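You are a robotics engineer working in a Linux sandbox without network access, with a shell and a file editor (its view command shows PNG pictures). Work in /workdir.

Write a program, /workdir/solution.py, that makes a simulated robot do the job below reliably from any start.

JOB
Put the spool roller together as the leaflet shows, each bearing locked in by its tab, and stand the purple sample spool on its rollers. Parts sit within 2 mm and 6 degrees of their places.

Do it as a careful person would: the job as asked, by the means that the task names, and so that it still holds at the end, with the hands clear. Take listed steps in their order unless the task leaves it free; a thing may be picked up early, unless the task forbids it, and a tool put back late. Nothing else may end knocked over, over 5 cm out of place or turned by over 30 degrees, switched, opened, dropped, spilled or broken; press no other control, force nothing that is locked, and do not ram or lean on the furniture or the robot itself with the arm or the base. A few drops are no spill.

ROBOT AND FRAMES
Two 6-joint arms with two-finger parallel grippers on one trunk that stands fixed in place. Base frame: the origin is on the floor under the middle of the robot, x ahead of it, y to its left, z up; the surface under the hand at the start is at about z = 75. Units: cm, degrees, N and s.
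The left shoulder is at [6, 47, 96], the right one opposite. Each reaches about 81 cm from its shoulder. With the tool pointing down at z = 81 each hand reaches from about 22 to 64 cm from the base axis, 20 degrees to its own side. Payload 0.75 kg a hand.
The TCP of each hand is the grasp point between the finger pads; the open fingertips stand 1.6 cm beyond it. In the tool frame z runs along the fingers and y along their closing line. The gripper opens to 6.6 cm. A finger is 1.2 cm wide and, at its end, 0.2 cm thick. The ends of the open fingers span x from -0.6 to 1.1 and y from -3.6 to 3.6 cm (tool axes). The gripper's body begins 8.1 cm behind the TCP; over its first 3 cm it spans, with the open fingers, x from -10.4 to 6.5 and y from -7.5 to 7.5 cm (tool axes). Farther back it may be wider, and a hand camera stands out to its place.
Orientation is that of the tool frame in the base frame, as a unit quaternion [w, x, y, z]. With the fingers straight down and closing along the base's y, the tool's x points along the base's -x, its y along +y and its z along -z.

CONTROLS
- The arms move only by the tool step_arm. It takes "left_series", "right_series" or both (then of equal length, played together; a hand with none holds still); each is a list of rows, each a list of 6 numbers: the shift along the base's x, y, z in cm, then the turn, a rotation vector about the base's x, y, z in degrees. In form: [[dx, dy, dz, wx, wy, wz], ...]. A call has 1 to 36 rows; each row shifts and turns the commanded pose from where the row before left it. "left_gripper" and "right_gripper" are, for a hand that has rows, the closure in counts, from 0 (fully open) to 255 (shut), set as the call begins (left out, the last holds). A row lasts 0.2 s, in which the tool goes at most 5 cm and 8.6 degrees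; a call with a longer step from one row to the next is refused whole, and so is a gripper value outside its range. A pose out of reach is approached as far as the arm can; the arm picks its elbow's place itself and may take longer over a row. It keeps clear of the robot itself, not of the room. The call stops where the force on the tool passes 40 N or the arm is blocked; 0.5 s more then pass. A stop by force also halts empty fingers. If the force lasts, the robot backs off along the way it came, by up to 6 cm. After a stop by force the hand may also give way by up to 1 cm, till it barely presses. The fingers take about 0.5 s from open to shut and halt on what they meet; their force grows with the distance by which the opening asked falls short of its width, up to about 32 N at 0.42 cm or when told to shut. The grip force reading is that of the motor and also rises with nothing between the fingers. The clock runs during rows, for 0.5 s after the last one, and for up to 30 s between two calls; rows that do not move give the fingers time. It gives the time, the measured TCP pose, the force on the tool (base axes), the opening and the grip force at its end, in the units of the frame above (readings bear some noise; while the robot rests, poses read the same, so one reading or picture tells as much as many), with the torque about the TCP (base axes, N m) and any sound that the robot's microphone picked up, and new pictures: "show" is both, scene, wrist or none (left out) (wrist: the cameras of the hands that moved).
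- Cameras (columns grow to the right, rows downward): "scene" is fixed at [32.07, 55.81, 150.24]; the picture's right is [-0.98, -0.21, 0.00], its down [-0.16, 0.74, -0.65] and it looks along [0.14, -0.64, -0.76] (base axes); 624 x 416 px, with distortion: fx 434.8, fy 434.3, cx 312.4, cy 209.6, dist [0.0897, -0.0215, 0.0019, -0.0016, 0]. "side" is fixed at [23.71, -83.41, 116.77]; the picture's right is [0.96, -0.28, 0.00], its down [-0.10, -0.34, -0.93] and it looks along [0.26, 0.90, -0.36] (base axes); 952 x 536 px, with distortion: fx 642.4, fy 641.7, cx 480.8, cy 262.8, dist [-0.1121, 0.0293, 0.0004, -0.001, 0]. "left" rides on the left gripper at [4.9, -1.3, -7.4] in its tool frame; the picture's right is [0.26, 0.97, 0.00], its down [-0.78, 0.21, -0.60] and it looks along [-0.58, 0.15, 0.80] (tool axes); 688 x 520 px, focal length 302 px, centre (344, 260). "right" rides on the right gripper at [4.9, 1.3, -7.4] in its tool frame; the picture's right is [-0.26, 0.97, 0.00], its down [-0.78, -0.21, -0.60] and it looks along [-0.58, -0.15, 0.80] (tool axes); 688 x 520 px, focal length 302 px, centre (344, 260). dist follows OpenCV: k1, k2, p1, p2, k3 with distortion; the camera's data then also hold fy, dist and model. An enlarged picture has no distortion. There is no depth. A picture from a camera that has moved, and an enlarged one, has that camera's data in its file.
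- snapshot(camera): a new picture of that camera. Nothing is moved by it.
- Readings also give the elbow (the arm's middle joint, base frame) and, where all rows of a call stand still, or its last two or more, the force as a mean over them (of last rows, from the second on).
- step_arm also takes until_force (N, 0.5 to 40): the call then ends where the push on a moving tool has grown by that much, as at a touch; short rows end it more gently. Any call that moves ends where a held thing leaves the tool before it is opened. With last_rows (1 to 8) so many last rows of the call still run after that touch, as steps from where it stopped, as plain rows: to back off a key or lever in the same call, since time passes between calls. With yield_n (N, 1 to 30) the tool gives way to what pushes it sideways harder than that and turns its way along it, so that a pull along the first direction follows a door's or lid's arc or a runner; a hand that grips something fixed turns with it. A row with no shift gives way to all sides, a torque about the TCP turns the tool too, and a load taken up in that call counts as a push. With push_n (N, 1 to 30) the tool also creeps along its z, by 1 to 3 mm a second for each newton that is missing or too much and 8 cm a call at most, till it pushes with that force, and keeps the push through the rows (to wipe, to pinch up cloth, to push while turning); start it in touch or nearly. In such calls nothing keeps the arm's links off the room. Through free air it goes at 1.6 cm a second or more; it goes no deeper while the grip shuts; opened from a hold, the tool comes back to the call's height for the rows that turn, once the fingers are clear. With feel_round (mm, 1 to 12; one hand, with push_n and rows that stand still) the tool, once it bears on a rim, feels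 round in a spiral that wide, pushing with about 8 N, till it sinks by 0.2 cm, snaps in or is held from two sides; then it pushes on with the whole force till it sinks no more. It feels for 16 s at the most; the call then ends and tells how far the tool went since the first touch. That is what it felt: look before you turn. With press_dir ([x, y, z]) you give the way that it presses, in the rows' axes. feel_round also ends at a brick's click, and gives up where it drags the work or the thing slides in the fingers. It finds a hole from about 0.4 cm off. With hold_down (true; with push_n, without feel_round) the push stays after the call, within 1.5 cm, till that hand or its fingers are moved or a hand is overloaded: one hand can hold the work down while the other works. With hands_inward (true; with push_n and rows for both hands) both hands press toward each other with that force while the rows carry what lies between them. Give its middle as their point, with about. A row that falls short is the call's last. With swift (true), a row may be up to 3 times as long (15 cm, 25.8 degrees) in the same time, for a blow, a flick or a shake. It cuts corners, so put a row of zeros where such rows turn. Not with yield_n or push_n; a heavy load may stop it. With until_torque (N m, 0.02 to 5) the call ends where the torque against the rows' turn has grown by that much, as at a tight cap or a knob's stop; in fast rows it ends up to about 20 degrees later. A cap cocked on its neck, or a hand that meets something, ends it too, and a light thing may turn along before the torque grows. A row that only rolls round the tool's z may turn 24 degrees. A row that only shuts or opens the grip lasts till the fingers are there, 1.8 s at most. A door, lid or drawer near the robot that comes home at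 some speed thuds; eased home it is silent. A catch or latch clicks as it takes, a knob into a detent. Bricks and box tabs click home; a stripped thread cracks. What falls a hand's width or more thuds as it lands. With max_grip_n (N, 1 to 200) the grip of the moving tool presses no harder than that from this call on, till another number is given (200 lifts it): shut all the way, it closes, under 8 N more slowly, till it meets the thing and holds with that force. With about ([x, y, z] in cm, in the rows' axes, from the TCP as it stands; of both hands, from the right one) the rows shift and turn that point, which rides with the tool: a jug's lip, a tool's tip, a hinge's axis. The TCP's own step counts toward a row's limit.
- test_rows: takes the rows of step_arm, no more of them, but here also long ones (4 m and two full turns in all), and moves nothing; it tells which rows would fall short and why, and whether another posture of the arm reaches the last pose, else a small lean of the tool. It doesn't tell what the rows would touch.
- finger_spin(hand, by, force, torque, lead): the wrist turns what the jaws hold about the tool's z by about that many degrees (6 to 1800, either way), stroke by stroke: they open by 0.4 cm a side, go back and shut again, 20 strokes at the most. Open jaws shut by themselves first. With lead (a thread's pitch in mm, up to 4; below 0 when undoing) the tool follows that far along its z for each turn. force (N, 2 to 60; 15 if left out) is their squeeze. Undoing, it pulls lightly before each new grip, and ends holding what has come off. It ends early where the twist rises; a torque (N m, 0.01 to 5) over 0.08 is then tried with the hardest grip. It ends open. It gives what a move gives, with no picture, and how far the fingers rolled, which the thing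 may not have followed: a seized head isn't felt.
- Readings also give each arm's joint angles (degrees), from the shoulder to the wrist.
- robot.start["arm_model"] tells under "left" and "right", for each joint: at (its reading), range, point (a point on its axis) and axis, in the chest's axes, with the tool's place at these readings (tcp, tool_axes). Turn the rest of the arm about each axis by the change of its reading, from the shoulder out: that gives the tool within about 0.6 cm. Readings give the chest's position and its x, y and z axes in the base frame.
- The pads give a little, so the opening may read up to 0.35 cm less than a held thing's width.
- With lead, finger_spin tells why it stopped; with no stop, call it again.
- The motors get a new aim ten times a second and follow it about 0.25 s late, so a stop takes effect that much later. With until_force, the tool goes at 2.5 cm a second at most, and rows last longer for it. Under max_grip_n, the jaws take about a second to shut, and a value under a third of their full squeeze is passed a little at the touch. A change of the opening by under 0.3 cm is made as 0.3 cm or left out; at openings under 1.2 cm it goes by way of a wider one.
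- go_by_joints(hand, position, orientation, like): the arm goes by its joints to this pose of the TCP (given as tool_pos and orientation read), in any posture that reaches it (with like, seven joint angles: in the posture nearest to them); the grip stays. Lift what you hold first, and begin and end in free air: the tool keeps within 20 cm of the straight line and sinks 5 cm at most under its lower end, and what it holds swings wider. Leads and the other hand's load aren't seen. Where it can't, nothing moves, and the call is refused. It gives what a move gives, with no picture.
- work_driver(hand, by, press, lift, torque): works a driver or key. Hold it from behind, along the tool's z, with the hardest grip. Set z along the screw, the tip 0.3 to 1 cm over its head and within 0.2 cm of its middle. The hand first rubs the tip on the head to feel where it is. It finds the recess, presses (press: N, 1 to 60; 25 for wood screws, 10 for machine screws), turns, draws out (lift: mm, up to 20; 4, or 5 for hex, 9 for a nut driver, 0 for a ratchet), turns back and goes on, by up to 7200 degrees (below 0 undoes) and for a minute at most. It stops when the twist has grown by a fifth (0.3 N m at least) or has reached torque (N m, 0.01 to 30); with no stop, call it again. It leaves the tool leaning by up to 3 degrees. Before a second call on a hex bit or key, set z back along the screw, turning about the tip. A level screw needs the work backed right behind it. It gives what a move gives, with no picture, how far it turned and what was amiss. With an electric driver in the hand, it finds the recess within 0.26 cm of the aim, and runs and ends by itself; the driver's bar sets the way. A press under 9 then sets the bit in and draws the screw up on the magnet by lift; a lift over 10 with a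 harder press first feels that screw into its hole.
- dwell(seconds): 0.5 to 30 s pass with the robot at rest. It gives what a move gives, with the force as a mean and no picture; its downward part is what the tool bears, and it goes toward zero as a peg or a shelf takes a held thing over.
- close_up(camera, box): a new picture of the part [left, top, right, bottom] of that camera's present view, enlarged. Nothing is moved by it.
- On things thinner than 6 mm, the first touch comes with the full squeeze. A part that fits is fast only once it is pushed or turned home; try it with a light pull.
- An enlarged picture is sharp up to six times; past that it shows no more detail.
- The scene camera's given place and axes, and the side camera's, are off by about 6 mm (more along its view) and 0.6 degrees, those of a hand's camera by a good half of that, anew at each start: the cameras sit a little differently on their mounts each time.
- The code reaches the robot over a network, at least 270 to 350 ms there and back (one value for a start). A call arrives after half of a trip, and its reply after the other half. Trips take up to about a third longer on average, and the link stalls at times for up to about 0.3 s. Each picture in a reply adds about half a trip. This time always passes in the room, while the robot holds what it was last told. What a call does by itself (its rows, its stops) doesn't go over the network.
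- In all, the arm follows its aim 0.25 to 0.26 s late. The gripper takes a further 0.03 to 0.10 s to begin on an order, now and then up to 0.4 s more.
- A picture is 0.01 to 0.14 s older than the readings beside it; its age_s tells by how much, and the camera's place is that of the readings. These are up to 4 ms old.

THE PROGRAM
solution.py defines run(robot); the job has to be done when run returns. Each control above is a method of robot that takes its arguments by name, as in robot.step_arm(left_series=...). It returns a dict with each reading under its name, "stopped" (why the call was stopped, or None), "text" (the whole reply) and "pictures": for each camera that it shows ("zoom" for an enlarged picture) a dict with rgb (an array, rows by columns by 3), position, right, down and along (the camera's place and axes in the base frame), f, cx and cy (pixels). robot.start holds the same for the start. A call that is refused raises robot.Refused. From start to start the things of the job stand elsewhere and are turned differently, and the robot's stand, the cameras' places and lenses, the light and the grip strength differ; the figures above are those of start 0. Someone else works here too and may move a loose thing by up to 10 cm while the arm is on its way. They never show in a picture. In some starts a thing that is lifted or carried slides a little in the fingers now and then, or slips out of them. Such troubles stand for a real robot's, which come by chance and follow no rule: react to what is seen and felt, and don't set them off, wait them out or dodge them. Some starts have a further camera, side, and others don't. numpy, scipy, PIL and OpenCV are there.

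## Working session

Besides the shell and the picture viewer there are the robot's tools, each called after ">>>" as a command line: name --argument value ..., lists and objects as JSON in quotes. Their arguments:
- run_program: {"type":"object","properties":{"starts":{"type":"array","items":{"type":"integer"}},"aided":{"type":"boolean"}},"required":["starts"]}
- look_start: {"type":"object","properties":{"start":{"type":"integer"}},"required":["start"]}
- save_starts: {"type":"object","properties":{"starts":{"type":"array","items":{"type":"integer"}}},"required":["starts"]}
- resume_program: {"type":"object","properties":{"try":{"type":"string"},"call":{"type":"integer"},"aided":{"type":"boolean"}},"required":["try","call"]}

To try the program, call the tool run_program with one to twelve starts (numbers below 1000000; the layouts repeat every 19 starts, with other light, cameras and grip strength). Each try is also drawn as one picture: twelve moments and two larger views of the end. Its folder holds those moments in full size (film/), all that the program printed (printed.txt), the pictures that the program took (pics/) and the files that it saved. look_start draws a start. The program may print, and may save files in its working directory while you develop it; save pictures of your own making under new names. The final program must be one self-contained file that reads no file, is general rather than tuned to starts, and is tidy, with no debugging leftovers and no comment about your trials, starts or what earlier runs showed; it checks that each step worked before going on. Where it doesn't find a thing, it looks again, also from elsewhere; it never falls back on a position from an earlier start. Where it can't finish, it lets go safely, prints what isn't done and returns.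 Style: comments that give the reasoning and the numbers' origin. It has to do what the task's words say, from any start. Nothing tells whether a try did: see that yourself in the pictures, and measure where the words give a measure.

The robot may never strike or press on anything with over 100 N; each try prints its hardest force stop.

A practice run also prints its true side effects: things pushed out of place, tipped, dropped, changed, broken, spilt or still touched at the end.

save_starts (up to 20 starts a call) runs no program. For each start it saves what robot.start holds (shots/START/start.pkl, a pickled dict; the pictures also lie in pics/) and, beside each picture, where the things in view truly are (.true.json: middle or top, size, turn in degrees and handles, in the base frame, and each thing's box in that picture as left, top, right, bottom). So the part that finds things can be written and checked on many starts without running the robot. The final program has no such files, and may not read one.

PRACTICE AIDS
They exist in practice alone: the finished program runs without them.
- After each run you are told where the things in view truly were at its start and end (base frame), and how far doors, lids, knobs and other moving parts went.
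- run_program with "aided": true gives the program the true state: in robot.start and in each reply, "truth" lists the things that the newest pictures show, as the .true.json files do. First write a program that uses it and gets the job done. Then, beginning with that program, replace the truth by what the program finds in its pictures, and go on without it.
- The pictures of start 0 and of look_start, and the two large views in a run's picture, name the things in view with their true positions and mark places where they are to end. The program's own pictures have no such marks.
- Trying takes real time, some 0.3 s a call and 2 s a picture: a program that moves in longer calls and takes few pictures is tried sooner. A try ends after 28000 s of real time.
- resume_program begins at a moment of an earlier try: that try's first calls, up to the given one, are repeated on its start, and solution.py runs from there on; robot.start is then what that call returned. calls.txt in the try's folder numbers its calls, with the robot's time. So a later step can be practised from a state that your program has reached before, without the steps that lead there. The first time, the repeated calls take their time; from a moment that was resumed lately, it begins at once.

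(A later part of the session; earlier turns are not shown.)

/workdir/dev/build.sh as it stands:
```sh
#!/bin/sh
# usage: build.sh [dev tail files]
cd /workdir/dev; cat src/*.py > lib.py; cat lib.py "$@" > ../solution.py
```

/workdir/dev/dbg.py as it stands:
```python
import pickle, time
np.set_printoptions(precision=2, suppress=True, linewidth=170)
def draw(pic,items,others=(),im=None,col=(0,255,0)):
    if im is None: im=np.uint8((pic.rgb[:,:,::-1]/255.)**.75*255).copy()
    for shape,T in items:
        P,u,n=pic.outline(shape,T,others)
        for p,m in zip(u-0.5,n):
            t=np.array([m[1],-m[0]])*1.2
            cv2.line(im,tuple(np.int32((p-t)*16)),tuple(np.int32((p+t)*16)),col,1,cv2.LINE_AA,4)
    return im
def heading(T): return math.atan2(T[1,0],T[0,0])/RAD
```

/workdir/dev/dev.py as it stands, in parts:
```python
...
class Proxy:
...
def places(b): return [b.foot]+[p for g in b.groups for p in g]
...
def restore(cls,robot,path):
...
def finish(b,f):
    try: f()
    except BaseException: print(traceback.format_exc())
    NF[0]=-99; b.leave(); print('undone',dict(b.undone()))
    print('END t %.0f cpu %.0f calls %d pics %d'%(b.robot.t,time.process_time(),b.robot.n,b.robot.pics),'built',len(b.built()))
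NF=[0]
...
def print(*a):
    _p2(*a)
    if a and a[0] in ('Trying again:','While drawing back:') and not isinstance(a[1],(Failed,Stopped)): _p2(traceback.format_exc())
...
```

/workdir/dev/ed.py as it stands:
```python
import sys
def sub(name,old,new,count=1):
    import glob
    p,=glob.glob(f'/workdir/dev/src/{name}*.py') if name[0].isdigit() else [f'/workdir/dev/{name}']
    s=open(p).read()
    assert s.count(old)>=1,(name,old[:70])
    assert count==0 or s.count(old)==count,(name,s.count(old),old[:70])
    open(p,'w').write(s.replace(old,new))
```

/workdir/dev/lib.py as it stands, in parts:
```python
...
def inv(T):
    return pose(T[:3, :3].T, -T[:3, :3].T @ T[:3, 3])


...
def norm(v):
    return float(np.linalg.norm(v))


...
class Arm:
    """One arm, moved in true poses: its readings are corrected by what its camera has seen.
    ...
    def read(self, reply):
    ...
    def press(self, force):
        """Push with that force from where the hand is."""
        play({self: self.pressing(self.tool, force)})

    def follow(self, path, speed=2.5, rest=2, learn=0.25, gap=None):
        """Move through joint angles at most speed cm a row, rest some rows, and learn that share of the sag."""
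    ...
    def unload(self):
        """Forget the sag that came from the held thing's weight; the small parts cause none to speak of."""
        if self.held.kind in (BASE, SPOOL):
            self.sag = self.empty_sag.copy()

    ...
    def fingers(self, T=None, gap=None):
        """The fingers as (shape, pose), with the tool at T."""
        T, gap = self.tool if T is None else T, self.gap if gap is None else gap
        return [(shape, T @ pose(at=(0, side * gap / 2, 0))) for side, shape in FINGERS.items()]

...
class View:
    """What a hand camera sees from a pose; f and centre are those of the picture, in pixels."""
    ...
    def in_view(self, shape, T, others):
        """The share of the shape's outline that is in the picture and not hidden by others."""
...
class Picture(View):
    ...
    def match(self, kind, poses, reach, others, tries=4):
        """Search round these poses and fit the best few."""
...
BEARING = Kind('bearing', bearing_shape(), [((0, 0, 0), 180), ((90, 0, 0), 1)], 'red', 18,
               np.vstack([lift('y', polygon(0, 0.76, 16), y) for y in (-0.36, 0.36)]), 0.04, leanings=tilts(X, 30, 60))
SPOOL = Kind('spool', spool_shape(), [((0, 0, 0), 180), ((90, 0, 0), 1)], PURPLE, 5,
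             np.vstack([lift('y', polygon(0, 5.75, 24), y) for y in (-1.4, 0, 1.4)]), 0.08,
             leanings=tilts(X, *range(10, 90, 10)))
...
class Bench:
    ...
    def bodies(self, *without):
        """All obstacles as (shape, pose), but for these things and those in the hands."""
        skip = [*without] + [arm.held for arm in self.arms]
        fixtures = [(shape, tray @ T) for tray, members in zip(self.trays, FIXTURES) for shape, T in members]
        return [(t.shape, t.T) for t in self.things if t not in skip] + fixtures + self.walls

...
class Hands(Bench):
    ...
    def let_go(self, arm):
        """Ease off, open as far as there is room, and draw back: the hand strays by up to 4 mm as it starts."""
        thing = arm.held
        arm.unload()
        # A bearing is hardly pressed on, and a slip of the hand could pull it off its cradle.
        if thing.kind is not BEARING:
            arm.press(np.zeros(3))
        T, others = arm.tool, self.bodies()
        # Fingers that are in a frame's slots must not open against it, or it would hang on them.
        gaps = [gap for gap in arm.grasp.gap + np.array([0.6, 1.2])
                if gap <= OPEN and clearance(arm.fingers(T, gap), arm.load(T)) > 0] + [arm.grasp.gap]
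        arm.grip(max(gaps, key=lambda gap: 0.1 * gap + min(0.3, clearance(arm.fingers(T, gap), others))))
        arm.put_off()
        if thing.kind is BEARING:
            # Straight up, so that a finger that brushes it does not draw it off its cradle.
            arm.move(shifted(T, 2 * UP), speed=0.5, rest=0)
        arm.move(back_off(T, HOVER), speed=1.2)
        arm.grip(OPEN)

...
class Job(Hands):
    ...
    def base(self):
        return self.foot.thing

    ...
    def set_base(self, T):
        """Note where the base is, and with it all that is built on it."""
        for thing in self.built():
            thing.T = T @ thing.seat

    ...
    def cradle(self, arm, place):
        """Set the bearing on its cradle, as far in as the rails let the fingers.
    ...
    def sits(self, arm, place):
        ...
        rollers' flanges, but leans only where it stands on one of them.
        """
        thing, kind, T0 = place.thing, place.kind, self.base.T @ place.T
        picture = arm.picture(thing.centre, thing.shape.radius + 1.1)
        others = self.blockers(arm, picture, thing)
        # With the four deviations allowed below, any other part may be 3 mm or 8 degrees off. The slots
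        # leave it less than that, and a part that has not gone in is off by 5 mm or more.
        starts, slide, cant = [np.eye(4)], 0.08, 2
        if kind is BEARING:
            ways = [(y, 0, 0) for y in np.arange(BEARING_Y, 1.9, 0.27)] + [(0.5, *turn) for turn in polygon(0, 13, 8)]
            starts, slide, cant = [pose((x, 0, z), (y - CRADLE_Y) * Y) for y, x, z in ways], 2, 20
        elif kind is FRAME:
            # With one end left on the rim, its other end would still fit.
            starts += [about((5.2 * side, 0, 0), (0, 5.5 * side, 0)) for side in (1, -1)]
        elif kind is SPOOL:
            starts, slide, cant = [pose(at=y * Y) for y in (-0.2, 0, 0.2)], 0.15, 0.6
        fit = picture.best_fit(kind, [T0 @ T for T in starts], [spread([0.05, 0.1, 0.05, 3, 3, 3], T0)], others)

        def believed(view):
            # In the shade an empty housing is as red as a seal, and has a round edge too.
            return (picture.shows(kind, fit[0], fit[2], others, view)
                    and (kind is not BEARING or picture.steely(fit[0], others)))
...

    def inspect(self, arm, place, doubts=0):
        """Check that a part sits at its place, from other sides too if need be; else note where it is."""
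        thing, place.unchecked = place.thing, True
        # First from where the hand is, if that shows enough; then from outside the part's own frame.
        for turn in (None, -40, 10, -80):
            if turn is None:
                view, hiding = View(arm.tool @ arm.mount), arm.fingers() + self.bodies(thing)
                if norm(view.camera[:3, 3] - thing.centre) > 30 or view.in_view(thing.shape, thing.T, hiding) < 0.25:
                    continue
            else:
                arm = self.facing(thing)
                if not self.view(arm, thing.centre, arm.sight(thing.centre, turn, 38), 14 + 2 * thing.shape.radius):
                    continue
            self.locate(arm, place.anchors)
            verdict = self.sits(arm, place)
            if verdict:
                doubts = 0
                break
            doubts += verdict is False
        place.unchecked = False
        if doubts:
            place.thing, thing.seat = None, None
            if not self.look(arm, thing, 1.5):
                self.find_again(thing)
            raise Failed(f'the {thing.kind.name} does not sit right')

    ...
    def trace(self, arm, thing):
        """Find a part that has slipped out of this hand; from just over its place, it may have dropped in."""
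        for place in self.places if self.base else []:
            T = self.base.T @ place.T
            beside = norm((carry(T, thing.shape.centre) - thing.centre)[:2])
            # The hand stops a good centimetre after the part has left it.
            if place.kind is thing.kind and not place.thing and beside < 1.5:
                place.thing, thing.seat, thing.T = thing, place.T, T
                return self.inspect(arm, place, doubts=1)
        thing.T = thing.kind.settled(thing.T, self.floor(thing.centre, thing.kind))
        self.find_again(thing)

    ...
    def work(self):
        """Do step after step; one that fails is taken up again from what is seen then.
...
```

View /tmp/m.png

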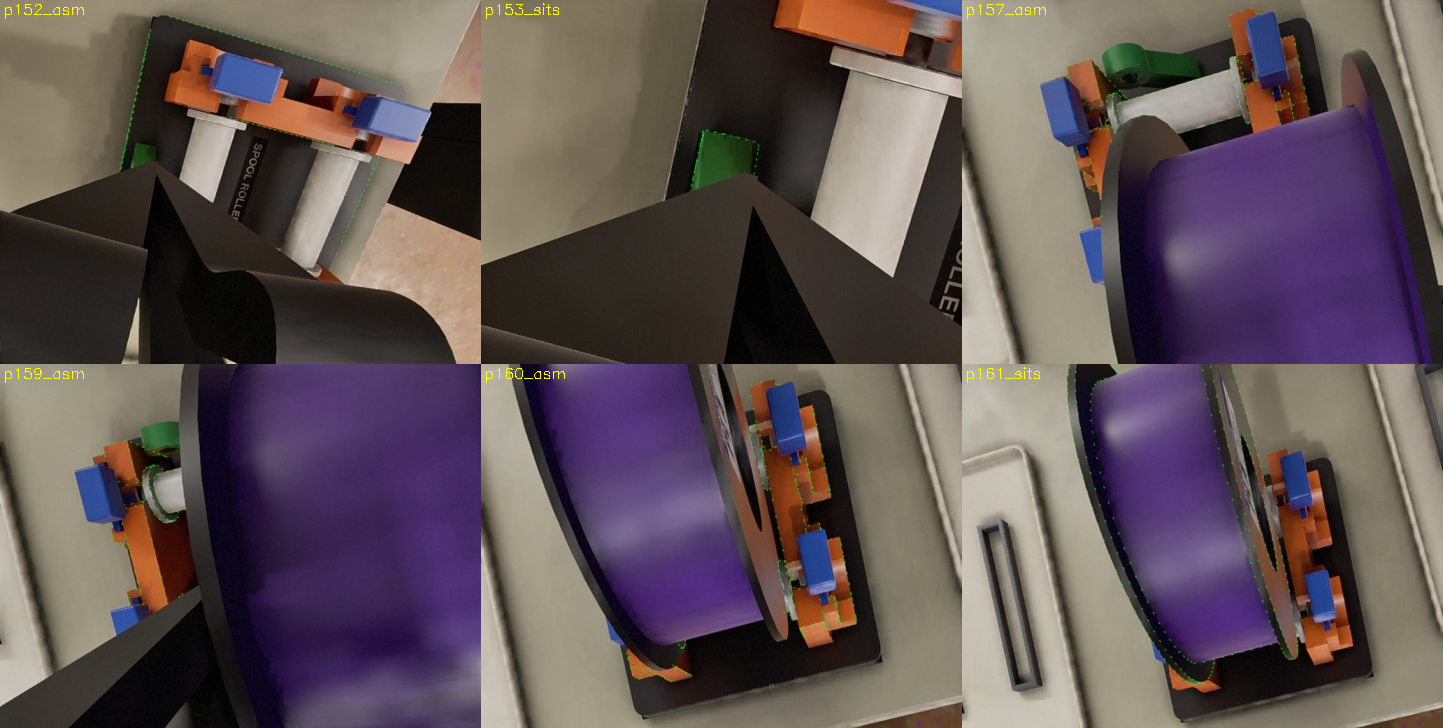

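View /workdir/runs/056_start248/film.png

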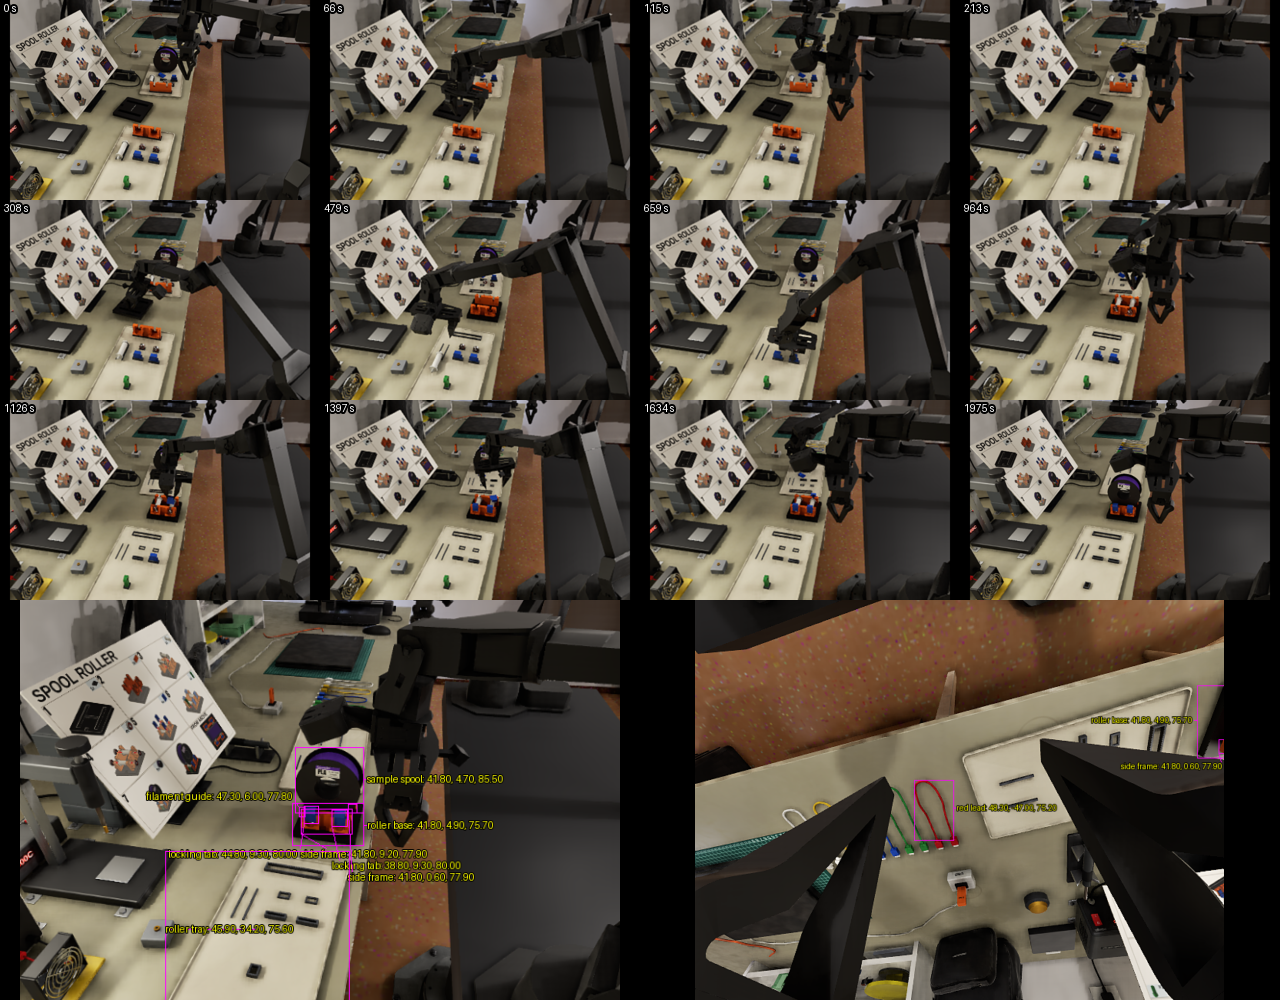

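```bash
cd /workdir/runs; sed 's/  */ /g; s/\[ /[/g' 056_start235/log.txt | cut -c1-170 | awk '/CHAOS drop 461/{f=1} f' | head -30;  tail -12 056_start235/log.txt | cut -c1-150; echo; sed 's/  */ /g; s/\[ /[/g' 056_start247/log.txt | cut -c1-170 | awk '/build_in spool/{f=1} f' | tail -32
```

```text
CHAOS drop 461 left roller [44.37 -2.76 81.36]
 shut 0.00
Trying again: chaos: the held thing left the tool
 recover 464 [(0.0, array([-21.1 , -14.44, -1.43, -9.73, -12.17, 4.61]))]
 assembly 466 left True [0.07 0.01 -0.02 0.25 -0.46 0.21] z 74.98 whole 0.81 sp 0.10 sh 0.84 vw 0.53 col 0.83 p093_asm
 sits 467 left roller False [0.16 -0. 0.03 -3.12 0.01 2.74] sp 0.40 sh 0.39 vw 0.68 col 0.94 p094_sits
 assembly 470 right True [-0.04 -0.07 0. -1.22 0.16 -0.28] z 74.99 whole 0.89 sp 0.00 sh 0.90 vw 0.88 col 0.91 p095_asm
 sits 471 right roller False [0.03 0.08 0.05 -0.11 -0. -0.58] sp 0.35 sh 0.47 vw 0.71 col 1.00 p096_sits
 assembly 474 left True [-0. 0.11 0. 1.2 0. 0.19] z 74.99 whole 0.87 sp 0.01 sh 0.85 vw 0.88 col 0.88 p097_asm
 sits 475 left roller False [-0. -0.05 -0. 2.85 0.04 -6.52] sp 0.34 sh 0.23 vw 0.72 col 0.67 p098_sits
 assembly 479 right True [0.02 -0.12 -0. -1.33 -0.12 -0.19] z 74.99 whole 0.84 sp 0.06 sh 0.88 vw 0.87 col 0.96 p099_asm
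 sits 480 right roller False [-0.01 0.04 -0. 1.09 0.01 4.17] sp 0.26 sh 0.51 vw 0.64 col 0.74 p100_sits
 look roller False [44.47 -2.76 78.77] [0. 0. 0. 0. 0. 0.] sp 0.37 sh 0.57 vw 0.69 col 0.95 p101_look_roller
 FIND AGAIN roller [44.47 -2.76 78.77]
 scan right [45.15 -2.76 76. ] t 1540 cpu 513 ['roller']
 recognise right roller YES [44.48 -3.14 80.26] sp 0.00 sh 0.93 vw 0.98 col 1.00 p102_rec_roller_y
 scan right [45.15 -2.76 76. ] t 1547 cpu 518 ['roller']
 scan right [45.15 -2.76 76. ] t 1562 cpu 524 ['roller']
 recognise right roller no [42.7 8.6 76.06] sp 0.40 sh 0.54 vw 0.42 col 0.99 p103_rec_roller_n
 recognise right roller no [48.13 7.2 78.77] sp 0.40 sh 0.56 vw 1.00 col 0.92 p104_rec_roller_n
 scan right [45.15 -2.76 76. ] t 1578 cpu 531 ['roller']
 scan left [50.84 3.6 76. ] t 1597 cpu 537 ['roller']
 scan left [45.15 3.6 76. ] t 1606 cpu 541 ['roller']
 scan right [45.15 -9.13 76. ] t 1620 cpu 544 ['roller']
 scan right [50.84 -9.13 76. ] t 1625 cpu 546 ['roller']
 scan left [50.84 3.6 76. ] t 1638 cpu 552 ['roller']
 scan left [45.15 3.6 76. ] t 1645 cpu 559 ['roller']
 recognise right roller no [50.95 -14.3 78.97] sp 0.08 sh 0.44 vw 1.00 col 0.46 p105_rec_roller_n
 scan right [45.15 -9.13 76. ] t 1670 cpu 566 ['roller']
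 recognise right roller no [57.62 -15.4 77.34] sp 0.32 sh 0.37 vw 1.00 col 0.92 p106_rec_roller_n
  File "solution.py", line 2752, in g
    if before: before(self,*a,**k)
               ~~~~~~^^^^^^^^^^^^^
  File "solution.py", line 2804, in _abort
    if NF[0]>0 and (NF[0]>9 or n>6 or b.robot.t>4300): raise KeyboardInterrupt('dev abort')
                                                       ^^^^^^^^^^^^^^^^^^^^^^^^^^^^^^^^^^^^
KeyboardInterrupt: dev abort

== CP 575 build_in roller t 1907 cpu 690 pics 253
  recover 575 [(6.58, array([ 13.96, -28.43, -28.63,  -8.84,   9.47, -85.11]))]
undone {'roller': 2, 'bearing': 4, 'tab': 4, 'guide': 1, 'spool': 1}
END t 1920 cpu 690 calls 576 pics 253 built 3

== CP 1135 build_in spool t 2765 cpu 418 pics 355
 look spool True [45.72 -39.94 81.99] [-0.18 -0.03 0. -0.02 0. 0.28] sp 0.00 sh 0.94 vw 0.91 col 0.73 p229_look_spool
 take 1139 right spool cost 1.7 w 5.00 gap 6.60 lean 15 [45.72 -39.94 81.99]
 last look 0.73 p230_lastlook
 shut 4.99
 took gap 4.99 miss [-0.11 0. -0.08 0. 0.06 -0. ]
 hold 1149 True [0.06 0.01 0.01 -0.08 0.6 0.16] raw [0.06 0.01 0.02 -0.08 0.62 0.17] lean 15 sp 0.00 sh 0.99 vw 0.65 col 0.64 p231_hold
 assembly 1151 right True [0.1 0.02 -0.01 -0.2 -0.2 -0.02] z 74.98 whole 0.96 sp 0.00 sh 0.97 vw 0.31 col 0.70 p232_asm
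 centre_in 1152
 straight_in 1152
 glide 1154 [-0.22 -0.09 0.14 -0.45 0.45 0.12] F [-3.2 -3. -1.4]
 glide 1156 [0.01 0.11 0.93 -0.06 0.11 -0.2 ] F [-1.4 -1.8 -2.5]
 glide 1157 [0.08 0.14 0.01 -0.19 0.11 -0.07] F [-0.1 0.8 4.4]
 seat 1157
 glide 1158 [0.07 0.17 0. 0.05 0.11 -0.15] F [3.5 6.8 0.8]
 lean 1159 [0.08 0.45 0.05 -0.79 0.11 0.05] F [-7.6 -11.2 -1.4]
 lean 1160 [0.04 -0.17 -0.01 0.15 -0. -0.01] F [4.2 7.2 -0.8]
 glide 1161 [0.04 0.19 0.02 0.05 0.22 -0.16] F [-5.5 -7.8 -3.5]
 glide 1162 [0.06 0.25 0.01 0.15 -0.01 -0.02] F [5.6 6.3 0.2]
 glide 1163 [0.03 0.19 0.01 0.04 0.11 -0.04] F [5.3 5.8 -2.8]
 glide 1164 [0.01 0.12 0.03 -0.19 0.11 -0.07] F [1.2 0.6 -3.5]
 press 1165 [0.13 0.32 -0.01 0.23 -0.25 0.22] F [3.6 4.8 1. ]
 open 1166 [0.03 0.2 -0.01 0.02 -0.02 0.08] F [-1.1 -1.3 -0.6]
 assembly 1170 right True [-0.04 -0.01 0.01 -0.29 0.36 -0.02] z 74.99 whole 0.86 sp 0.00 sh 0.77 vw 0.38 col 0.95 p233_asm
 sits 1171 right spool True [0.1 0.2 -0.05 0.28 -0. 0.04] sp 0.00 sh 1.00 vw 0.92 col 0.73 p234_sits
== CP 1171 None t 2840 cpu 424 pics 362
== CP 1171 None t 2840 cpu 424 pics 362
undone {}
END t 2848 cpu 424 calls 1172 pics 362 built 15
```

```bash
cd /workdir/runs; for s in 238 246; do sed 's/  */ /g; s/\[ /[/g' 056_start$s/log.txt | cut -c1-170 | awk '/CHAOS drop .* tab/{f=1} f' | grep -v -E '^ (glide|lean|push) ' | awk '/recognise.* no /{n++; next} /^ scan/{m++; next} {if(n||m) print "  ..",n,"no",m,"scans"; n=0; m=0; print}' | head -24; echo; done
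```

```text
CHAOS drop 626 left tab [40.12 -2.98 83.1 ]
 shut 0.00
Trying again: chaos: the held thing left the tool
 recover 629 [(0.0, array([21.12, 9.65, -1.77, 17.56, 0.4 , 5.15]))]
 assembly 631 left True [0.03 -0.06 0. 0.06 0.07 0.13] z 75.00 whole 0.87 sp 0.12 sh 0.77 vw 0.73 col 1.00 p132_asm
 sits 632 left tab False [-0.02 0.09 0. -3.26 2.23 5.21] sp 0.42 sh 0.31 vw 0.73 col 0.25 p133_sits
 assembly 635 left True [0. 0.07 0. 0.27 0.09 -0.16] z 75.00 whole 0.85 sp 0.05 sh 0.89 vw 0.77 col 0.93 p134_asm
 sits 636 left tab False [-0.05 -0. -0.03 -6.75 4.59 7.61] sp 0.45 sh 0.42 vw 0.78 col 0.79 p135_sits
 assembly 638 left True [-0.04 -0.02 0. -0.22 0.15 -0.04] z 75.00 whole 0.84 sp 0.00 sh 0.88 vw 0.79 col 0.95 p136_asm
 sits 639 left tab False [-0.08 -0.07 -0.04 -7.5 -3.8 1.76] sp 0.56 sh 0.39 vw 0.62 col 0.81 p137_sits
 assembly 641 left True [0.06 0. 0. 0.01 -0.59 0.32] z 75.00 whole 0.78 sp 0.03 sh 0.93 vw 0.63 col 1.00 p138_asm
 sits 642 left tab False [0.01 -0.02 -0.02 -4.92 1.95 6.64] sp 0.43 sh 0.57 vw 0.69 col 0.84 p139_sits
 look tab False [40.24 -3.34 79.99] [0. 0. 0. 0. 0. 0.] sp 0.20 sh 0.78 vw 0.17 col 1.00 p140_look_tab
 FIND AGAIN tab [40.24 -3.34 79.99]
  .. 13 no 28 scans
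Trying again: a tab is not to be found
 recover 725 [(6.6, array([-11.49, 21.85, -27.53, -11.71, -11.66, 89.51]))]
== CP 725 build_in tab t 1680 cpu 259 pics 232
 take_aim 725 left q [28.96 -22.44 117.97 -3.05 85.83 27.38] slack [-0.4 -0.95 0.94 -0.21 -0.37 -0.52] sag [-0.09 0.42 -0.68 -0.05 0.38 0.05]
 take_aim 726 right q [46.31 34.53 61.47 -16.48 62.02 156.22] slack [-0.07 -0.75 0.13 0.14 0.2 0.24] sag [-0.25 -0.36 1.17 0.1 -0.74 -0.08]
 look tab True [43.45 16.92 77.18] [0.03 -0.02 0.01 -0.01 -0.07 0.05] sp 0.00 sh 0.98 vw 0.95 col 1.00 p154_look_tab
 take 731 left tab cost 2.2 w 2.20 gap 3.10 lean 15 [43.45 16.92 77.18]
 last look 0.98 p155_lastlook
 shut 2.07

CHAOS drop 503 left tab [37.08 4.66 82.05]
 shut 0.00
Trying again: chaos: the held thing left the tool
 recover 506 [(0.0, array([20.78, -4.16, -6.17, -17.66, -1.27, 4.12]))]
 assembly 508 left True [-0.05 -0. 0.01 -0.2 0.15 -0.05] z 75.01 whole 0.84 sp 0.05 sh 0.86 vw 0.62 col 0.98 p108_asm
 sits 509 left tab False [-0.01 -0. -0.01 1.6 -5.68 7.92] sp 0.42 sh 0.27 vw 0.57 col 0.26 p109_sits
 assembly 512 left True [0.06 0.06 -0.01 0.17 -0. 0.33] z 75.00 whole 0.83 sp 0.00 sh 0.83 vw 0.73 col 0.91 p110_asm
 sits 513 left tab False [-0.04 -0.05 0.01 -1.66 -7.44 1.74] sp 0.59 sh 0.25 vw 0.68 col 0.85 p111_sits
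 assembly 515 left True [-0.08 -0. 0.01 -0. 0.73 -0.35] z 75.01 whole 0.83 sp 0.08 sh 0.87 vw 0.62 col 0.95 p112_asm
 sits 516 left tab False [-0.05 -0.3 -0. -7.75 -11.54 -10.49] sp 0.18 sh 0.43 vw 0.56 col 0.93 p113_sits
 assembly 518 left True [0.12 -0.05 -0. -0.29 -0.72 0.34] z 75.00 whole 0.80 sp 0.03 sh 0.87 vw 0.78 col 0.88 p114_asm
 sits 519 left tab False [-0.04 -0.1 0.03 -1.52 -2.81 1.44] sp 0.48 sh 0.28 vw 0.67 col 0.91 p115_sits
 look tab False [37.24 4.68 80.02] [0. 0. 0. 0. 0. 0.] sp 0.08 sh 0.83 vw 0.21 col 1.00 p116_look_tab
 FIND AGAIN tab [37.24 4.68 80.02]
  .. 14 no 28 scans
Trying again: a tab is not to be found
 recover 604 [(6.58, array([-11.33, 3.54, -23.26, 0.4 , -0.48, 95.7 ]))]
== CP 604 build_in tab t 1532 cpu 248 pics 212
 take_aim 604 right q [58.61 41.99 56.52 -36.35 64.73 -141.19] slack [0.24 -0.75 0.11 -0.07 0.24 -0.36] sag [-0.12 -0.47 0.59 0.05 -0.24 -0.28]
 look tab True [26.14 24.22 77.19] [0.05 -0.02 0.01 -0. 0.03 0.54] sp 0.00 sh 0.97 vw 0.78 col 0.76 p131_look_tab
 take 610 left tab cost 1.5 w 2.20 gap 3.10 lean 0 [26.14 24.22 77.19]
 last look 0.97 p132_lastlook
 shut 2.08
 took gap 2.08 miss [0. -0.05 0.08 -0.03 0. 0. ]
```

```bash
cd /workdir/runs; for f in 04[7-9]_*/log.txt 05[0-6]_*/log.txt; do l=$(sed 's/  */ /g; s/\[ /[/g' $f | awk '/centre_in/{s=""} /^ lean|^ glide|^ press|^ open/{s=s" "$1":"$4} /sits .* spool/{print $6,$7,$8,"|",s}' | tail -1); [ -n "$l" ] && echo "${f%%/*} $l" | sed 's/glide:/g/g; s/lean:/L/g; s/press:/P/g; s/open:/O/g; s/_start/ /'; done | awk '{y=$4; if(y<0)y=-y; n++; if(y>=0.12){print; k++}} END{print n,k}' | cut -c1-170; ls 056_start247 | grep -v -E '^(p[0-9]|cp_)'
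```

```text
047 168 [0.06 0.18 -0.08 |  g0.07 g0.06 P-0.1 g-0.02 L0.37 L-0.26 g0. g0.09 P0.13 O0.04
049 185 [-0.02 -0.15 -0.04 |  g-0.07 g0.03 g0.04 L0.38 L-0.26 g0.06 g0.18 g0.1 g0.06 P-0.15 O-0.23
054 222 [0.02 0.14 -0.08 |  g-0.06 g-0.07 g-0.02 L0.35 L-0.37 g-0.06 g-0.13 g0.02 g-0.08 g0.07 g0.01 P0.15 O0.24
054 225 [0.08 0.23 -0.11 |  g-0.07 g-0.05 g-0. L0.39 L-0.21 g-0.1 g0.08 P0.18 O0.18
054 228 [-0.01 0.16 -0.06 |  g0.09 g0.08 g0.11 L0.36 L-0.24 g-0.09 g0.1 P0.18 O0.25
054 230 [0.05 0.15 -0.11 |  g-0.04 g-0.01 g-0. L0.36 L-0.23 g-0.01 g0.07 P0.14 O0.17
056 234 [0.05 0.26 -0.05 |  g-0.15 g0.12 g0.12 g0.29 L0.39 L-0.16 g-0.03 g0.14 P0.19 O0.23
056 242 [0. 0.16 -0.08 |  g-0.08 g-0.04 g0.01 L0.37 L-0.26
056 244 [0.07 0.12 -0.04 |  g-0.19 g0.18 g0.16 g0.09 g0.14 L0.46 L-0.17 g0.06 g0.11 P0.12 O0.01
056 245 [-0.11 -0.23 -0.04 | 
056 246 [0.01 0.2 -0.06 |  g-0.01 g0.06 g0.19 L0.45 L-0.27 g0.03 g0.1 P0.26 O0.24
056 247 [0.1 0.2 -0.05 |  g-0.09 g0.11 g0.14 g0.17 L0.45 L-0.17 g0.19 g0.25 g0.19 g0.12 P0.32 O0.2
056 248 [-0.05 0.23 -0.08 |  g0.03 g-0.08 P0.03 g-0.01 L0.29 L-0.4 g-0.18 g-0.13 g-0.11 g-0.13 g-0.3 g-0.06 P0.15 O-0.08
54 13
calls.txt
film
film.png
log.txt
pics
printed.txt
solution.py
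```

```bash
cd /workdir/runs; cat > /tmp/sp.py <<'EOF'
import glob,re,numpy as np
rows=[]
for f in sorted(glob.glob('0[3-5][0-9]_*/log.txt')):
    cur=None
    for l in open(f):
        l=re.sub(r'\[ +','[',re.sub(' +',' ',l.strip()))
        if l.startswith('centre_in'): cur=dict(L=[],g=[],P=None,O=None)
        if cur is None: continue
        m=re.match(r'(lean|glide|press|open) \d+ \[([^\]]*)\]',l)
        if m:
            v=[float(x) for x in m.group(2).split()]
            if m.group(1)=='lean': cur['L'].append(v[1])
            elif m.group(1)=='glide': cur['g'].append(v[1])
            elif m.group(1)=='press': cur['P']=v[1]
            else: cur['O']=v[1]
        m=re.match(r'sits \d+ (\w+) spool True \[([^\]]*)\]',l)
        if m and len(cur['L'])==2 and cur['O'] is not None:
            rows.append([*cur['L'],cur['g'][-1],cur['P'],cur['O'],float(m.group(2).split()[1])]); cur=None
a=np.array(rows); print(len(a))
mid=a[:,:2].mean(1)
for n,v in (('L+',a[:,0]),('L-',a[:,1]),('mid',mid),('g',a[:,2]),('P',a[:,3]),('O',a[:,4]),('sits',a[:,5]),('P-g',a[:,3]-a[:,2]),('sits-g',a[:,5]-a[:,2]),('sits-P',a[:,5]-a[:,3]),('sits-P+mid',a[:,5]-a[:,3]+mid)):
    print('%-10s mean %.3f sd %.3f  min %.2f max %.2f'%(n,v.mean(),v.std(),v.min(),v.max()))
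A=np.c_[mid,a[:,2],a[:,3],a[:,4],np.ones(len(a))]
c=np.linalg.lstsq(A,a[:,5],rcond=None)[0]; print(c.round(2),(a[:,5]-A@c).std())
print((abs(a[:,5])>=0.2).sum(),(abs(a[:,5])>=0.15).sum())
EOF
python3 /tmp/sp.py
```

```text
62
L+         mean 0.365 sd 0.081  min 0.11 max 0.67
L-         mean -0.309 sd 0.097  min -0.60 max -0.15
mid        mean 0.028 sd 0.080  min -0.22 max 0.22
g          mean 0.031 sd 0.087  min -0.17 max 0.26
P          mean 0.047 sd 0.118  min -0.29 max 0.32
O          mean 0.034 sd 0.135  min -0.26 max 0.38
sits       mean 0.045 sd 0.092  min -0.15 max 0.26
P-g        mean 0.016 sd 0.076  min -0.23 max 0.21
sits-g     mean 0.014 sd 0.114  min -0.26 max 0.29
sits-P     mean -0.002 sd 0.098  min -0.28 max 0.23
sits-P+mid mean 0.026 sd 0.070  min -0.16 max 0.18
[-0.11 -0.54  0.93 -0.13  0.03] 0.06308571651808212
6 11
```

```bash
cd /workdir/dev; cat dev.py | cut -c1-220; cat quiet.py; grep -n "sits" dbg.py | cut -c1-260; python3 -c "
import json,glob
f=glob.glob('/workdir/shots/*/pics/*left*.true.json')[0]; print(open(f).read()[:500])"
```

```text
# ---- dev helpers
import traceback,os,sys
class Proxy:
    def __init__(s,robot): s.r=robot; s.start=robot.start; s.Refused=robot.Refused; s.n=0; s.t=0; s.pics=0
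    def __getattr__(s,k):
        f=getattr(s.r,k)
        def g(**a):
            s.n+=1; r=f(**a); s.t=r.get('t',s.t); s.pics+=k in('snapshot','close_up')
            snd=[l for l in r.get('text','').split('\n') if any(w in l.lower() for w in ('click','sound','hear','thud','snap'))]
            if snd and k=='step_arm': print('   SOUND',s.n,snd)
            if r.get('stopped'): print('   STOPPED',s.n,r['stopped'])
            for l in r.get('text','').split('\n'):
                if 'out of reach' in l: print('   SHORT',s.n,l[:170])
            return r
        return g
KINDS={k.name:k for k in PARTS}
NP=[0]; LAST={}; JOB=[]
def keep(name,pic,items=(),others=(),raw=False):
    NP[0]+=1; n=f'p{NP[0]:03d}_{name}'
    cv2.imwrite(n+'.jpg',draw(pic,items,others),[1,85])
    if raw: cv2.imwrite(n+'.png',pic.rgb[:,:,::-1]); pickle.dump(dict(f=pic.f,cx=pic.centre[0],cy=pic.centre[1],camera=pic.camera,fingers=[T for _,T in pic.fingers],T=[T for _,T in items]),open(n+'.pkl','wb'))
    return n
def places(b): return [b.foot]+[p for g in b.groups for p in g]
def checkpoint(b,name=''):
    ix=lambda t: b.things.index(t) if t in b.things else None
    pickle.dump(dict(n=b.robot.n,arms=[dict(errors=a.errors,aim=a.aim,sag=a.sag,esag=a.empty_sag,drawn=a.drawn_mount,skew=a.skew,held=ix(a.held),hold=a.hold,grasp=a.grasp and tuple(a.grasp),q=a.q,gap=a.gap) for a in b.ar
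        things=[(t.kind.name,t.T,t.seat) for t in b.things],trays=b.trays,places=[ix(p.thing) for p in places(b)]),open(f'cp_{b.robot.n}.pkl','wb'))
    print('== CP',b.robot.n,name,'t %.0f cpu %.0f pics %d'%(b.robot.t,time.process_time(),b.robot.pics))
def restore(cls,robot,path):
    d=pickle.load(open(path,'rb')); robot.n=d['n']
    pics={a:dict(right=(1,0,0),down=(0,1,0),along=(0,0,1),position=(0,0,0)) for a in('left','right')}
    st=dict(robot.start,pictures=pics)
    for a,s in zip(('left','right'),d['arms']):
        for k,v in (('_orientation',(0,0,1,0)),('_tool_pos',(35,0,100)),('_finger_gap',s.get('gap',OPEN)),('_contact_force',(0,0,0))): st.setdefault(a+k,v)
    robot.start=st; b=cls(robot)
    b.things=[Thing(KINDS[k],T) for k,T,c in d['things']]; b.trays=d['trays']
    b.walls.append((CLUTTER, pose(at=(max(tray[0, 3] for tray in b.trays), 0, 0))))
    for t,x in zip(b.things,d['things']): t.seat=x[2]
    for p,i in zip(places(b),d.get('places',[])):
        if i is not None:
            p.thing=b.things[i]
    for a,s in zip(b.arms,d['arms']):
        a.drawn_mount=s['drawn']; a.skew=s.get('skew',np.zeros(3)); a.set_errors(s['errors']); a.aim=s['aim']; a.sag=s['sag']; a.empty_sag=s.get('esag',s['sag']); a.hold=s['hold']; a.held=None if s['held'] is None else b
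        a.grasp=s.get('grasp') and Grasp(*s['grasp'])
    return b
def wrap(cls,name,after=None,before=None):
    f=getattr(cls,name)
    def g(self,*a,**k):
        if before: before(self,*a,**k)
        try: r=f(self,*a,**k)
        except Failed:
            if after and name in('see_hold','inspect'): after(self,'FAIL',*a,**k)
            raise
        if after: after(self,r,*a,**k)
        return r
    setattr(cls,name,g)
def _bf(pic,r,kind,starts,cov,others):
    if len(starts)==28: LAST['alt']=(round(r[2],2),round(pic.merit(kind,r,others),2)); return
    LAST['alt']=''; LAST.update(prev=LAST.get('share',0),pic=pic,kind=kind,shape=kind.shape,T=r[0],share=r[2],others=others,start=starts[-1])
wrap(Picture,'best_fit',_bf)
def last(name,raw=False):
    L=LAST; return 'sp %.2f sh %.2f vw %.2f col %.2f '%(L['pic'].spill(L['kind'],L['T'],L['others']),L['share'],L['pic'].in_view(L['shape'],L['T'],L['others']),L['pic'].coloured(L['kind'],L['T'],L['others']))+keep(name,L
lean=lambda T: round(angle(T[:3,2],-UP))
wrap(Bench,'recognise',lambda b,r,arm,kind,*a: print('  recognise',arm.name,kind.name,'YES' if r else 'no',carry(LAST['T'],kind.shape.centre),last('rec_'+kind.name+('_y' if r else '_n'))))
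wrap(Bench,'scan',lambda b,r,arm,target,*a,**k: print('  scan',arm.name,target,'t %.0f cpu %.0f'%(b.robot.t,time.process_time()),[k.name for k in b.missing()]))
wrap(Calibration,'solve',lambda c,r: print('  cal',c.views[-1][0].name,c.views[-1][2],'mis %.1f max %.1f'%(r[-1],r.max())))
wrap(Bench,'view',lambda b,r,arm,target,way,d: r or print('  no view',arm.name,target,way,d))
wrap(Bench,'look',lambda b,r,arm,thing,reach,picture=None: (picture is None) and print('  look',thing.kind.name,r,thing.centre,apart(thing.T,LAST['was']),last('look_'+thing.kind.name)),lambda b,arm,thing,*a: LAST.update(
wrap(Bench,'find_again',None,lambda b,t: print('  FIND AGAIN',t.kind.name,t.centre))
wrap(Hands,'take',lambda b,r,p: print('  took gap %.2f'%p.arm.gap,'miss',apart(inv(p.arm.hold),p.grasp.pose)),lambda b,p: print(' take',b.robot.n,p.arm.name,p.thing.kind.name,'cost %.1f w %.2f gap %.2f lean'%(p.cost,p.gr
wrap(Hands,'see_hold',lambda b,r,arm: print('  hold',b.robot.n,r,apart(arm.hold,LAST['hold']),'raw',apart(inv(arm.tool)@LAST['T'],LAST['hold']),'lean',lean(arm.tool),LAST['alt'],last('hold')),lambda b,arm: LAST.update(ho
wrap(Hands,'drag',lambda b,r,base,goal: print('  dragged',base.centre,heading(base.T)),lambda b,base,goal: print(' drag',b.robot.n,base.centre,heading(base.T)))
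wrap(Hands,'put_down',None,lambda b,arm,spots: print(' put_down',b.robot.n,arm.held.kind.name,spots[0][:3,3]))
wrap(Job,'see_assembly',lambda b,r,arm,*a: print('  assembly',b.robot.n,arm.name,bool(r),apart(b.base.T,LAST['base']),'z %.2f'%b.base.T[2,3],'whole %.2f'%LAST['prev'],last('asm')),lambda b,*a: LAST.update(base=b.base.T))
def _full(b,arm,place): return apart(inv(b.base.T@place.T)@arm.tool@arm.hold,np.eye(4))
CUR={}
wrap(Arm,'take_aim',None,lambda a: print('  take_aim',a.robot.n,a.name,'q',a.q,'slack',a.aim-a.q-a.droop(a.q),'sag',a.sag))
wrap(Arm,'grip',lambda a,r,gap: gap==0 and print('  shut %.2f'%a.gap))
wrap(Job,'seat',None,lambda b,*a: print('  seat',b.robot.n))
for _n in ('centre_in','end_in','tilt_in','cradle','corner_in'): wrap(Job,_n,lambda b,*a: CUR.clear(),(lambda n: lambda b,arm,place: (CUR.update(b=b,place=place),print(' ',n,b.robot.n)))(_n))
def _after(tag): return lambda arm,*a,**k: CUR and arm.held and print('    ',tag,arm.robot.n,_full(CUR['b'],arm,CUR['place']),'F',np.round(arm.force,1))
wrap(Arm,'glide',_after('glide')); wrap(Arm,'press',_after('press')); wrap(Job,'lean_on',lambda b,r,arm,*a: _after('lean ')(arm))
wrap(Job,'recover',None,lambda b,n: (CUR.clear(),print('  recover',b.robot.n,[(round(a.gap,2),apart(inv(LAST['G'])@a.tool,np.eye(4))) for a in b.arms if a is LAST.get('taker')])))
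wrap(Hands,'take',None,lambda b,p: LAST.update(G=p.thing.T@p.grasp.pose,taker=p.arm))
def _col(pic,r,kind,T,others=(),unseen=0.0):
    if unseen and sys._getframe(2).f_code.co_name=='take': print('  last look %.2f'%r,keep('lastlook',pic,[(kind.shape,T)],others))
wrap(Picture,'coloured',_col)
wrap(Job,'sits',lambda b,r,arm,place: print('  sits',b.robot.n,arm.name,place.kind.name,r,apart(inv(b.base.T@place.T)@LAST['T'],np.eye(4)),'out %.2f'%place.out if place.kind is BEARING else '',last('sits')))
_push=push
def push(ps,step,force):
    r=_push(ps,step,force); print('     push',step,force,'-> %.2f'%r,*[p.tip for p in ps],*[np.round(p.arm.force,1) for p in ps]); return r
wrap(Job,'next_step',lambda b,r: checkpoint(b,r and (r.__name__ if not hasattr(r,'func') else r.func.__name__+' '+(r.args[-1] if r.func.__name__=='inspect' else r.args[0][0]).kind.name)))
def finish(b,f):
    try: f()
    except BaseException: print(traceback.format_exc())
    NF[0]=-99; b.leave(); print('undone',dict(b.undone()))
    print('END t %.0f cpu %.0f calls %d pics %d'%(b.robot.t,time.process_time(),b.robot.n,b.robot.pics),'built',len(b.built()))
NF=[0]
def _abort(b,n):
    NF[0]+=1
    if NF[0]>0 and (NF[0]>9 or n>6 or b.robot.t>4300): raise KeyboardInterrupt('dev abort')
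wrap(Job,'recover',None,_abort)
_p2=print
def print(*a):
    _p2(*a)
    if a and a[0] in ('Trying again:','While drawing back:') and not isinstance(a[1],(Failed,Stopped)): _p2(traceback.format_exc())
wrap(Job,'straight_in',lambda b,r,arm,place: place.kind is GUIDE and CUR.clear(),lambda b,arm,place: (CUR.update(b=b,place=place),print('  straight_in',b.robot.n)))
def _lg(b,arm):
    if arm.held.kind is SPOOL and arm.held.centre[2]>0: CUR.update(b=b,place=b.places[-1]) if b.base else None
wrap(Hands,'let_go',lambda b,r,arm: CUR.clear(),_lg)
wrap(Arm,'grip',lambda a,r,gap: _after('open ')(a))
wrap(Arm,'find_skew',lambda a,r: print('  skew',a.name,np.round(a.skew,3).tolist(),np.round(a.drawn_mount[:3,3],3).tolist()))
wrap(Picture,'right_way_round',lambda p,r,*a: print('  ends',r))
_log=open('log.txt','a',buffering=1)
_print=print
def print(*a): _print(*a,file=_log)
{"time_s": 0.0, "things": [{"name": "roller base", "centre": [36.0, -3.9, 75.7], "size": [13.0, 13.2, 1.4], "yaw": -88.0, "tilt": 0, "foot_top_z": [75.0, 76.4], "box": [191, 61, 320, 200]}, {"name": "side frame", "centre": [32.6, 10.0, 77.9], "size": [2.5, 10.4, 5.0], "yaw": 94.0, "tilt": 0, "foot_top_z": [75.4, 80.4], "box": [361, 84, 404, 195]}, {"name": "roller", "centre": [38.1, 18.7, 76.7], "size": [8.3, 2.6, 2.6], "yaw": -86.0, "tilt": 0, "foot_top_z": [75.4, 77.9], "box": [401, 184, 464, 
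```

```bash
cd /workdir/dev; cat > /tmp/ed3.py <<'EOF'
from ed import sub
sub('85', '''        thing = arm.held
        arm.unload()
        # A bearing is hardly pressed on, and a slip of the hand could pull it off its cradle.
        if thing.kind is not BEARING:
            arm.press(np.zeros(3))
''', '''        thing = arm.held
        # Easing off shifts the hand by a millimetre; a bearing or the spool is hardly pressed on, and would follow.
        if thing.kind not in (BEARING, SPOOL):
            arm.unload()
            arm.press(np.zeros(3))
''')
sub('90', '''        if kind is BEARING:
            thing.seat = inv(self.base.T) @ T
            self.set_base(self.base.T)
        return True
''', '''        if kind is BEARING:
            thing.seat = inv(self.base.T) @ T
            self.set_base(self.base.T)
        # Nothing holds the spool to the 2 mm that are asked, and a picture tells them to about 0.5 mm.
        return bool(kind is not SPOOL or abs((inv(T0) @ T)[1, 3]) < 0.13)
''')
sub('90', '''    def inspect(self, arm, place, doubts=0):
        """Check that a part sits at its place, from other sides too if need be; else note where it is."""
        thing, place.unchecked = place.thing, True
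        # First from where the hand is, if that shows enough; then from outside the part's own frame.
        for turn in (None, -40, 10, -80):
            if turn is None:
                view, hiding = View(arm.tool @ arm.mount), arm.fingers() + self.bodies(thing)
                if norm(view.camera[:3, 3] - thing.centre) > 30 or view.in_view(thing.shape, thing.T, hiding) < 0.25:
                    continue
''', '''    def inspect(self, arm, place, dropped=False):
        """Check that a part sits at its place, from other sides too if need be; else note where it is.

        One that was put in has the benefit of the doubt; one that has dropped must show well.
        """
        thing, place.unchecked, doubts = place.thing, True, int(dropped)
        # First from where the hand is, if that shows enough; then from outside the part's own frame.
        for turn in (None, -40, 10, -80):
            if turn is None:
                view, hiding = View(arm.tool @ arm.mount), arm.fingers() + self.bodies(thing)
                if (dropped or norm(view.camera[:3, 3] - thing.centre) > 30
                        or view.in_view(thing.shape, thing.T, hiding) < 0.25):
                    continue
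''')
sub('90', "return self.inspect(arm, place, doubts=1)", "return self.inspect(arm, place, dropped=True)")
EOF
PYTHONPATH=. python3 /tmp/ed3.py; cat > e29.py <<'EOF'
_cu=Arm.picture
def run(robot):
    import glob
    t=robot.start['t']
    path={2765:'056_start247/cp_1135.pkl'}
    b=restore(Job,Proxy(robot),'/workdir/runs/'+min(path.items(),key=lambda p:abs(p[0]-t))[1])
    def job():
        place=b.places[-1]
        for i in range(16):
            NF[0]=-5
            b.work()
            r=robot.snapshot(camera='scene')
            tr={t['name']:t['centre'] for t in r.get('truth',[]) if t['name'] in('roller base','sample spool')}
            print('TRUTH',i,tr,[t['centre'][1] for t in r.get('truth',[]) if t['name'] in('side frame','roller')])
            if i<15 and place.thing:
                place.thing.seat=None; place.thing.tried=[]; place.thing=None
    finish(b,job)
EOF
sed -i 's/b.robot.t>4300/b.robot.t>9000/' dev.py; ./build.sh dbg.py quiet.py dev.py e29.py; python3 lint.py; awk 'length>120' lib.py
```

```text
undefined set()
attrs set()
unused ['run'] []
```

>>> resume_program --try "056_start247" --call 1135 --aided true

```text
start 247: the program ran to its end; ended at 3913 s after 631 calls; force stops 0; side effects: none; picture: runs/057_start247/film.png
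truly, at the start (base frame, cm): roller base middle [52.6, -4.0, 75.7], turned -78.0 degrees; side frame middle [47.2, 10.9, 77.9], turned 91.0 degrees; roller middle [53.2, 19.4, 76.7], turned -89.0 degrees; small bearing middle [42.0, 16.1, 76.5], turned -89.0 degrees; locking tab middle [41.4, 20.9, 77.2], turned -89.0 degrees; small bearing middle [47.0, 16.3, 76.5], turned -89.0 degrees; locking tab middle [46.9, 21.1, 77.2], turned -89.0 degrees; side frame middle [46.5, -18.5, 77.9], turned -93.0 degrees; roller middle [53.3, -31.1, 76.7], turned -123.0 degrees; small bearing middle [42.8, -22.0, 76.5], turned -51.0 degrees; locking tab middle [42.3, -33.4, 75.9], turned 32.0 degrees; small bearing middle [46.3, -23.8, 76.5], turned -93.0 degrees; locking tab middle [46.4, -33.1, 75.9], turned -10.0 degrees; filament guide middle [46.7, 31.3, 77.7], turned -89.0 degrees; sample spool middle [45.5, -39.6, 82.0], turned -93.0 degrees; spool tray middle [45.9, -30.8, 75.6], turned -93.0 degrees
truly, at the end (base frame, cm): roller base middle [42.8, -2.5, 75.7], turned -89.0 degrees; side frame middle [42.8, 1.8, 77.9], turned 91.0 degrees; roller middle [39.8, -2.6, 78.8], turned -89.0 degrees; small bearing middle [45.8, 1.4, 78.8], turned -89.0 degrees; locking tab middle [39.8, 1.9, 80.0], turned -89.0 degrees; small bearing middle [39.8, 1.3, 78.8], turned -89.0 degrees; locking tab middle [45.8, 2.0, 80.0], turned 91.0 degrees; side frame middle [42.9, -6.8, 77.9], turned -89.0 degrees; roller middle [45.9, -2.4, 78.8], turned -89.0 degrees; small bearing middle [39.9, -6.4, 78.8], turned 91.0 degrees; locking tab middle [45.9, -6.8, 80.0], turned 91.0 degrees; small bearing middle [45.9, -6.3, 78.8], turned 91.0 degrees; locking tab middle [40.0, -6.9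, 80.0], turned 91.0 degrees; filament guide middle [37.2, -2.6, 77.7], turned -89.0 degrees; sample spool middle [42.9, -2.5, 85.6], turned -89.0 degrees; spool tray middle [45.8, -30.8, 75.6], turned -93.0 degrees
```

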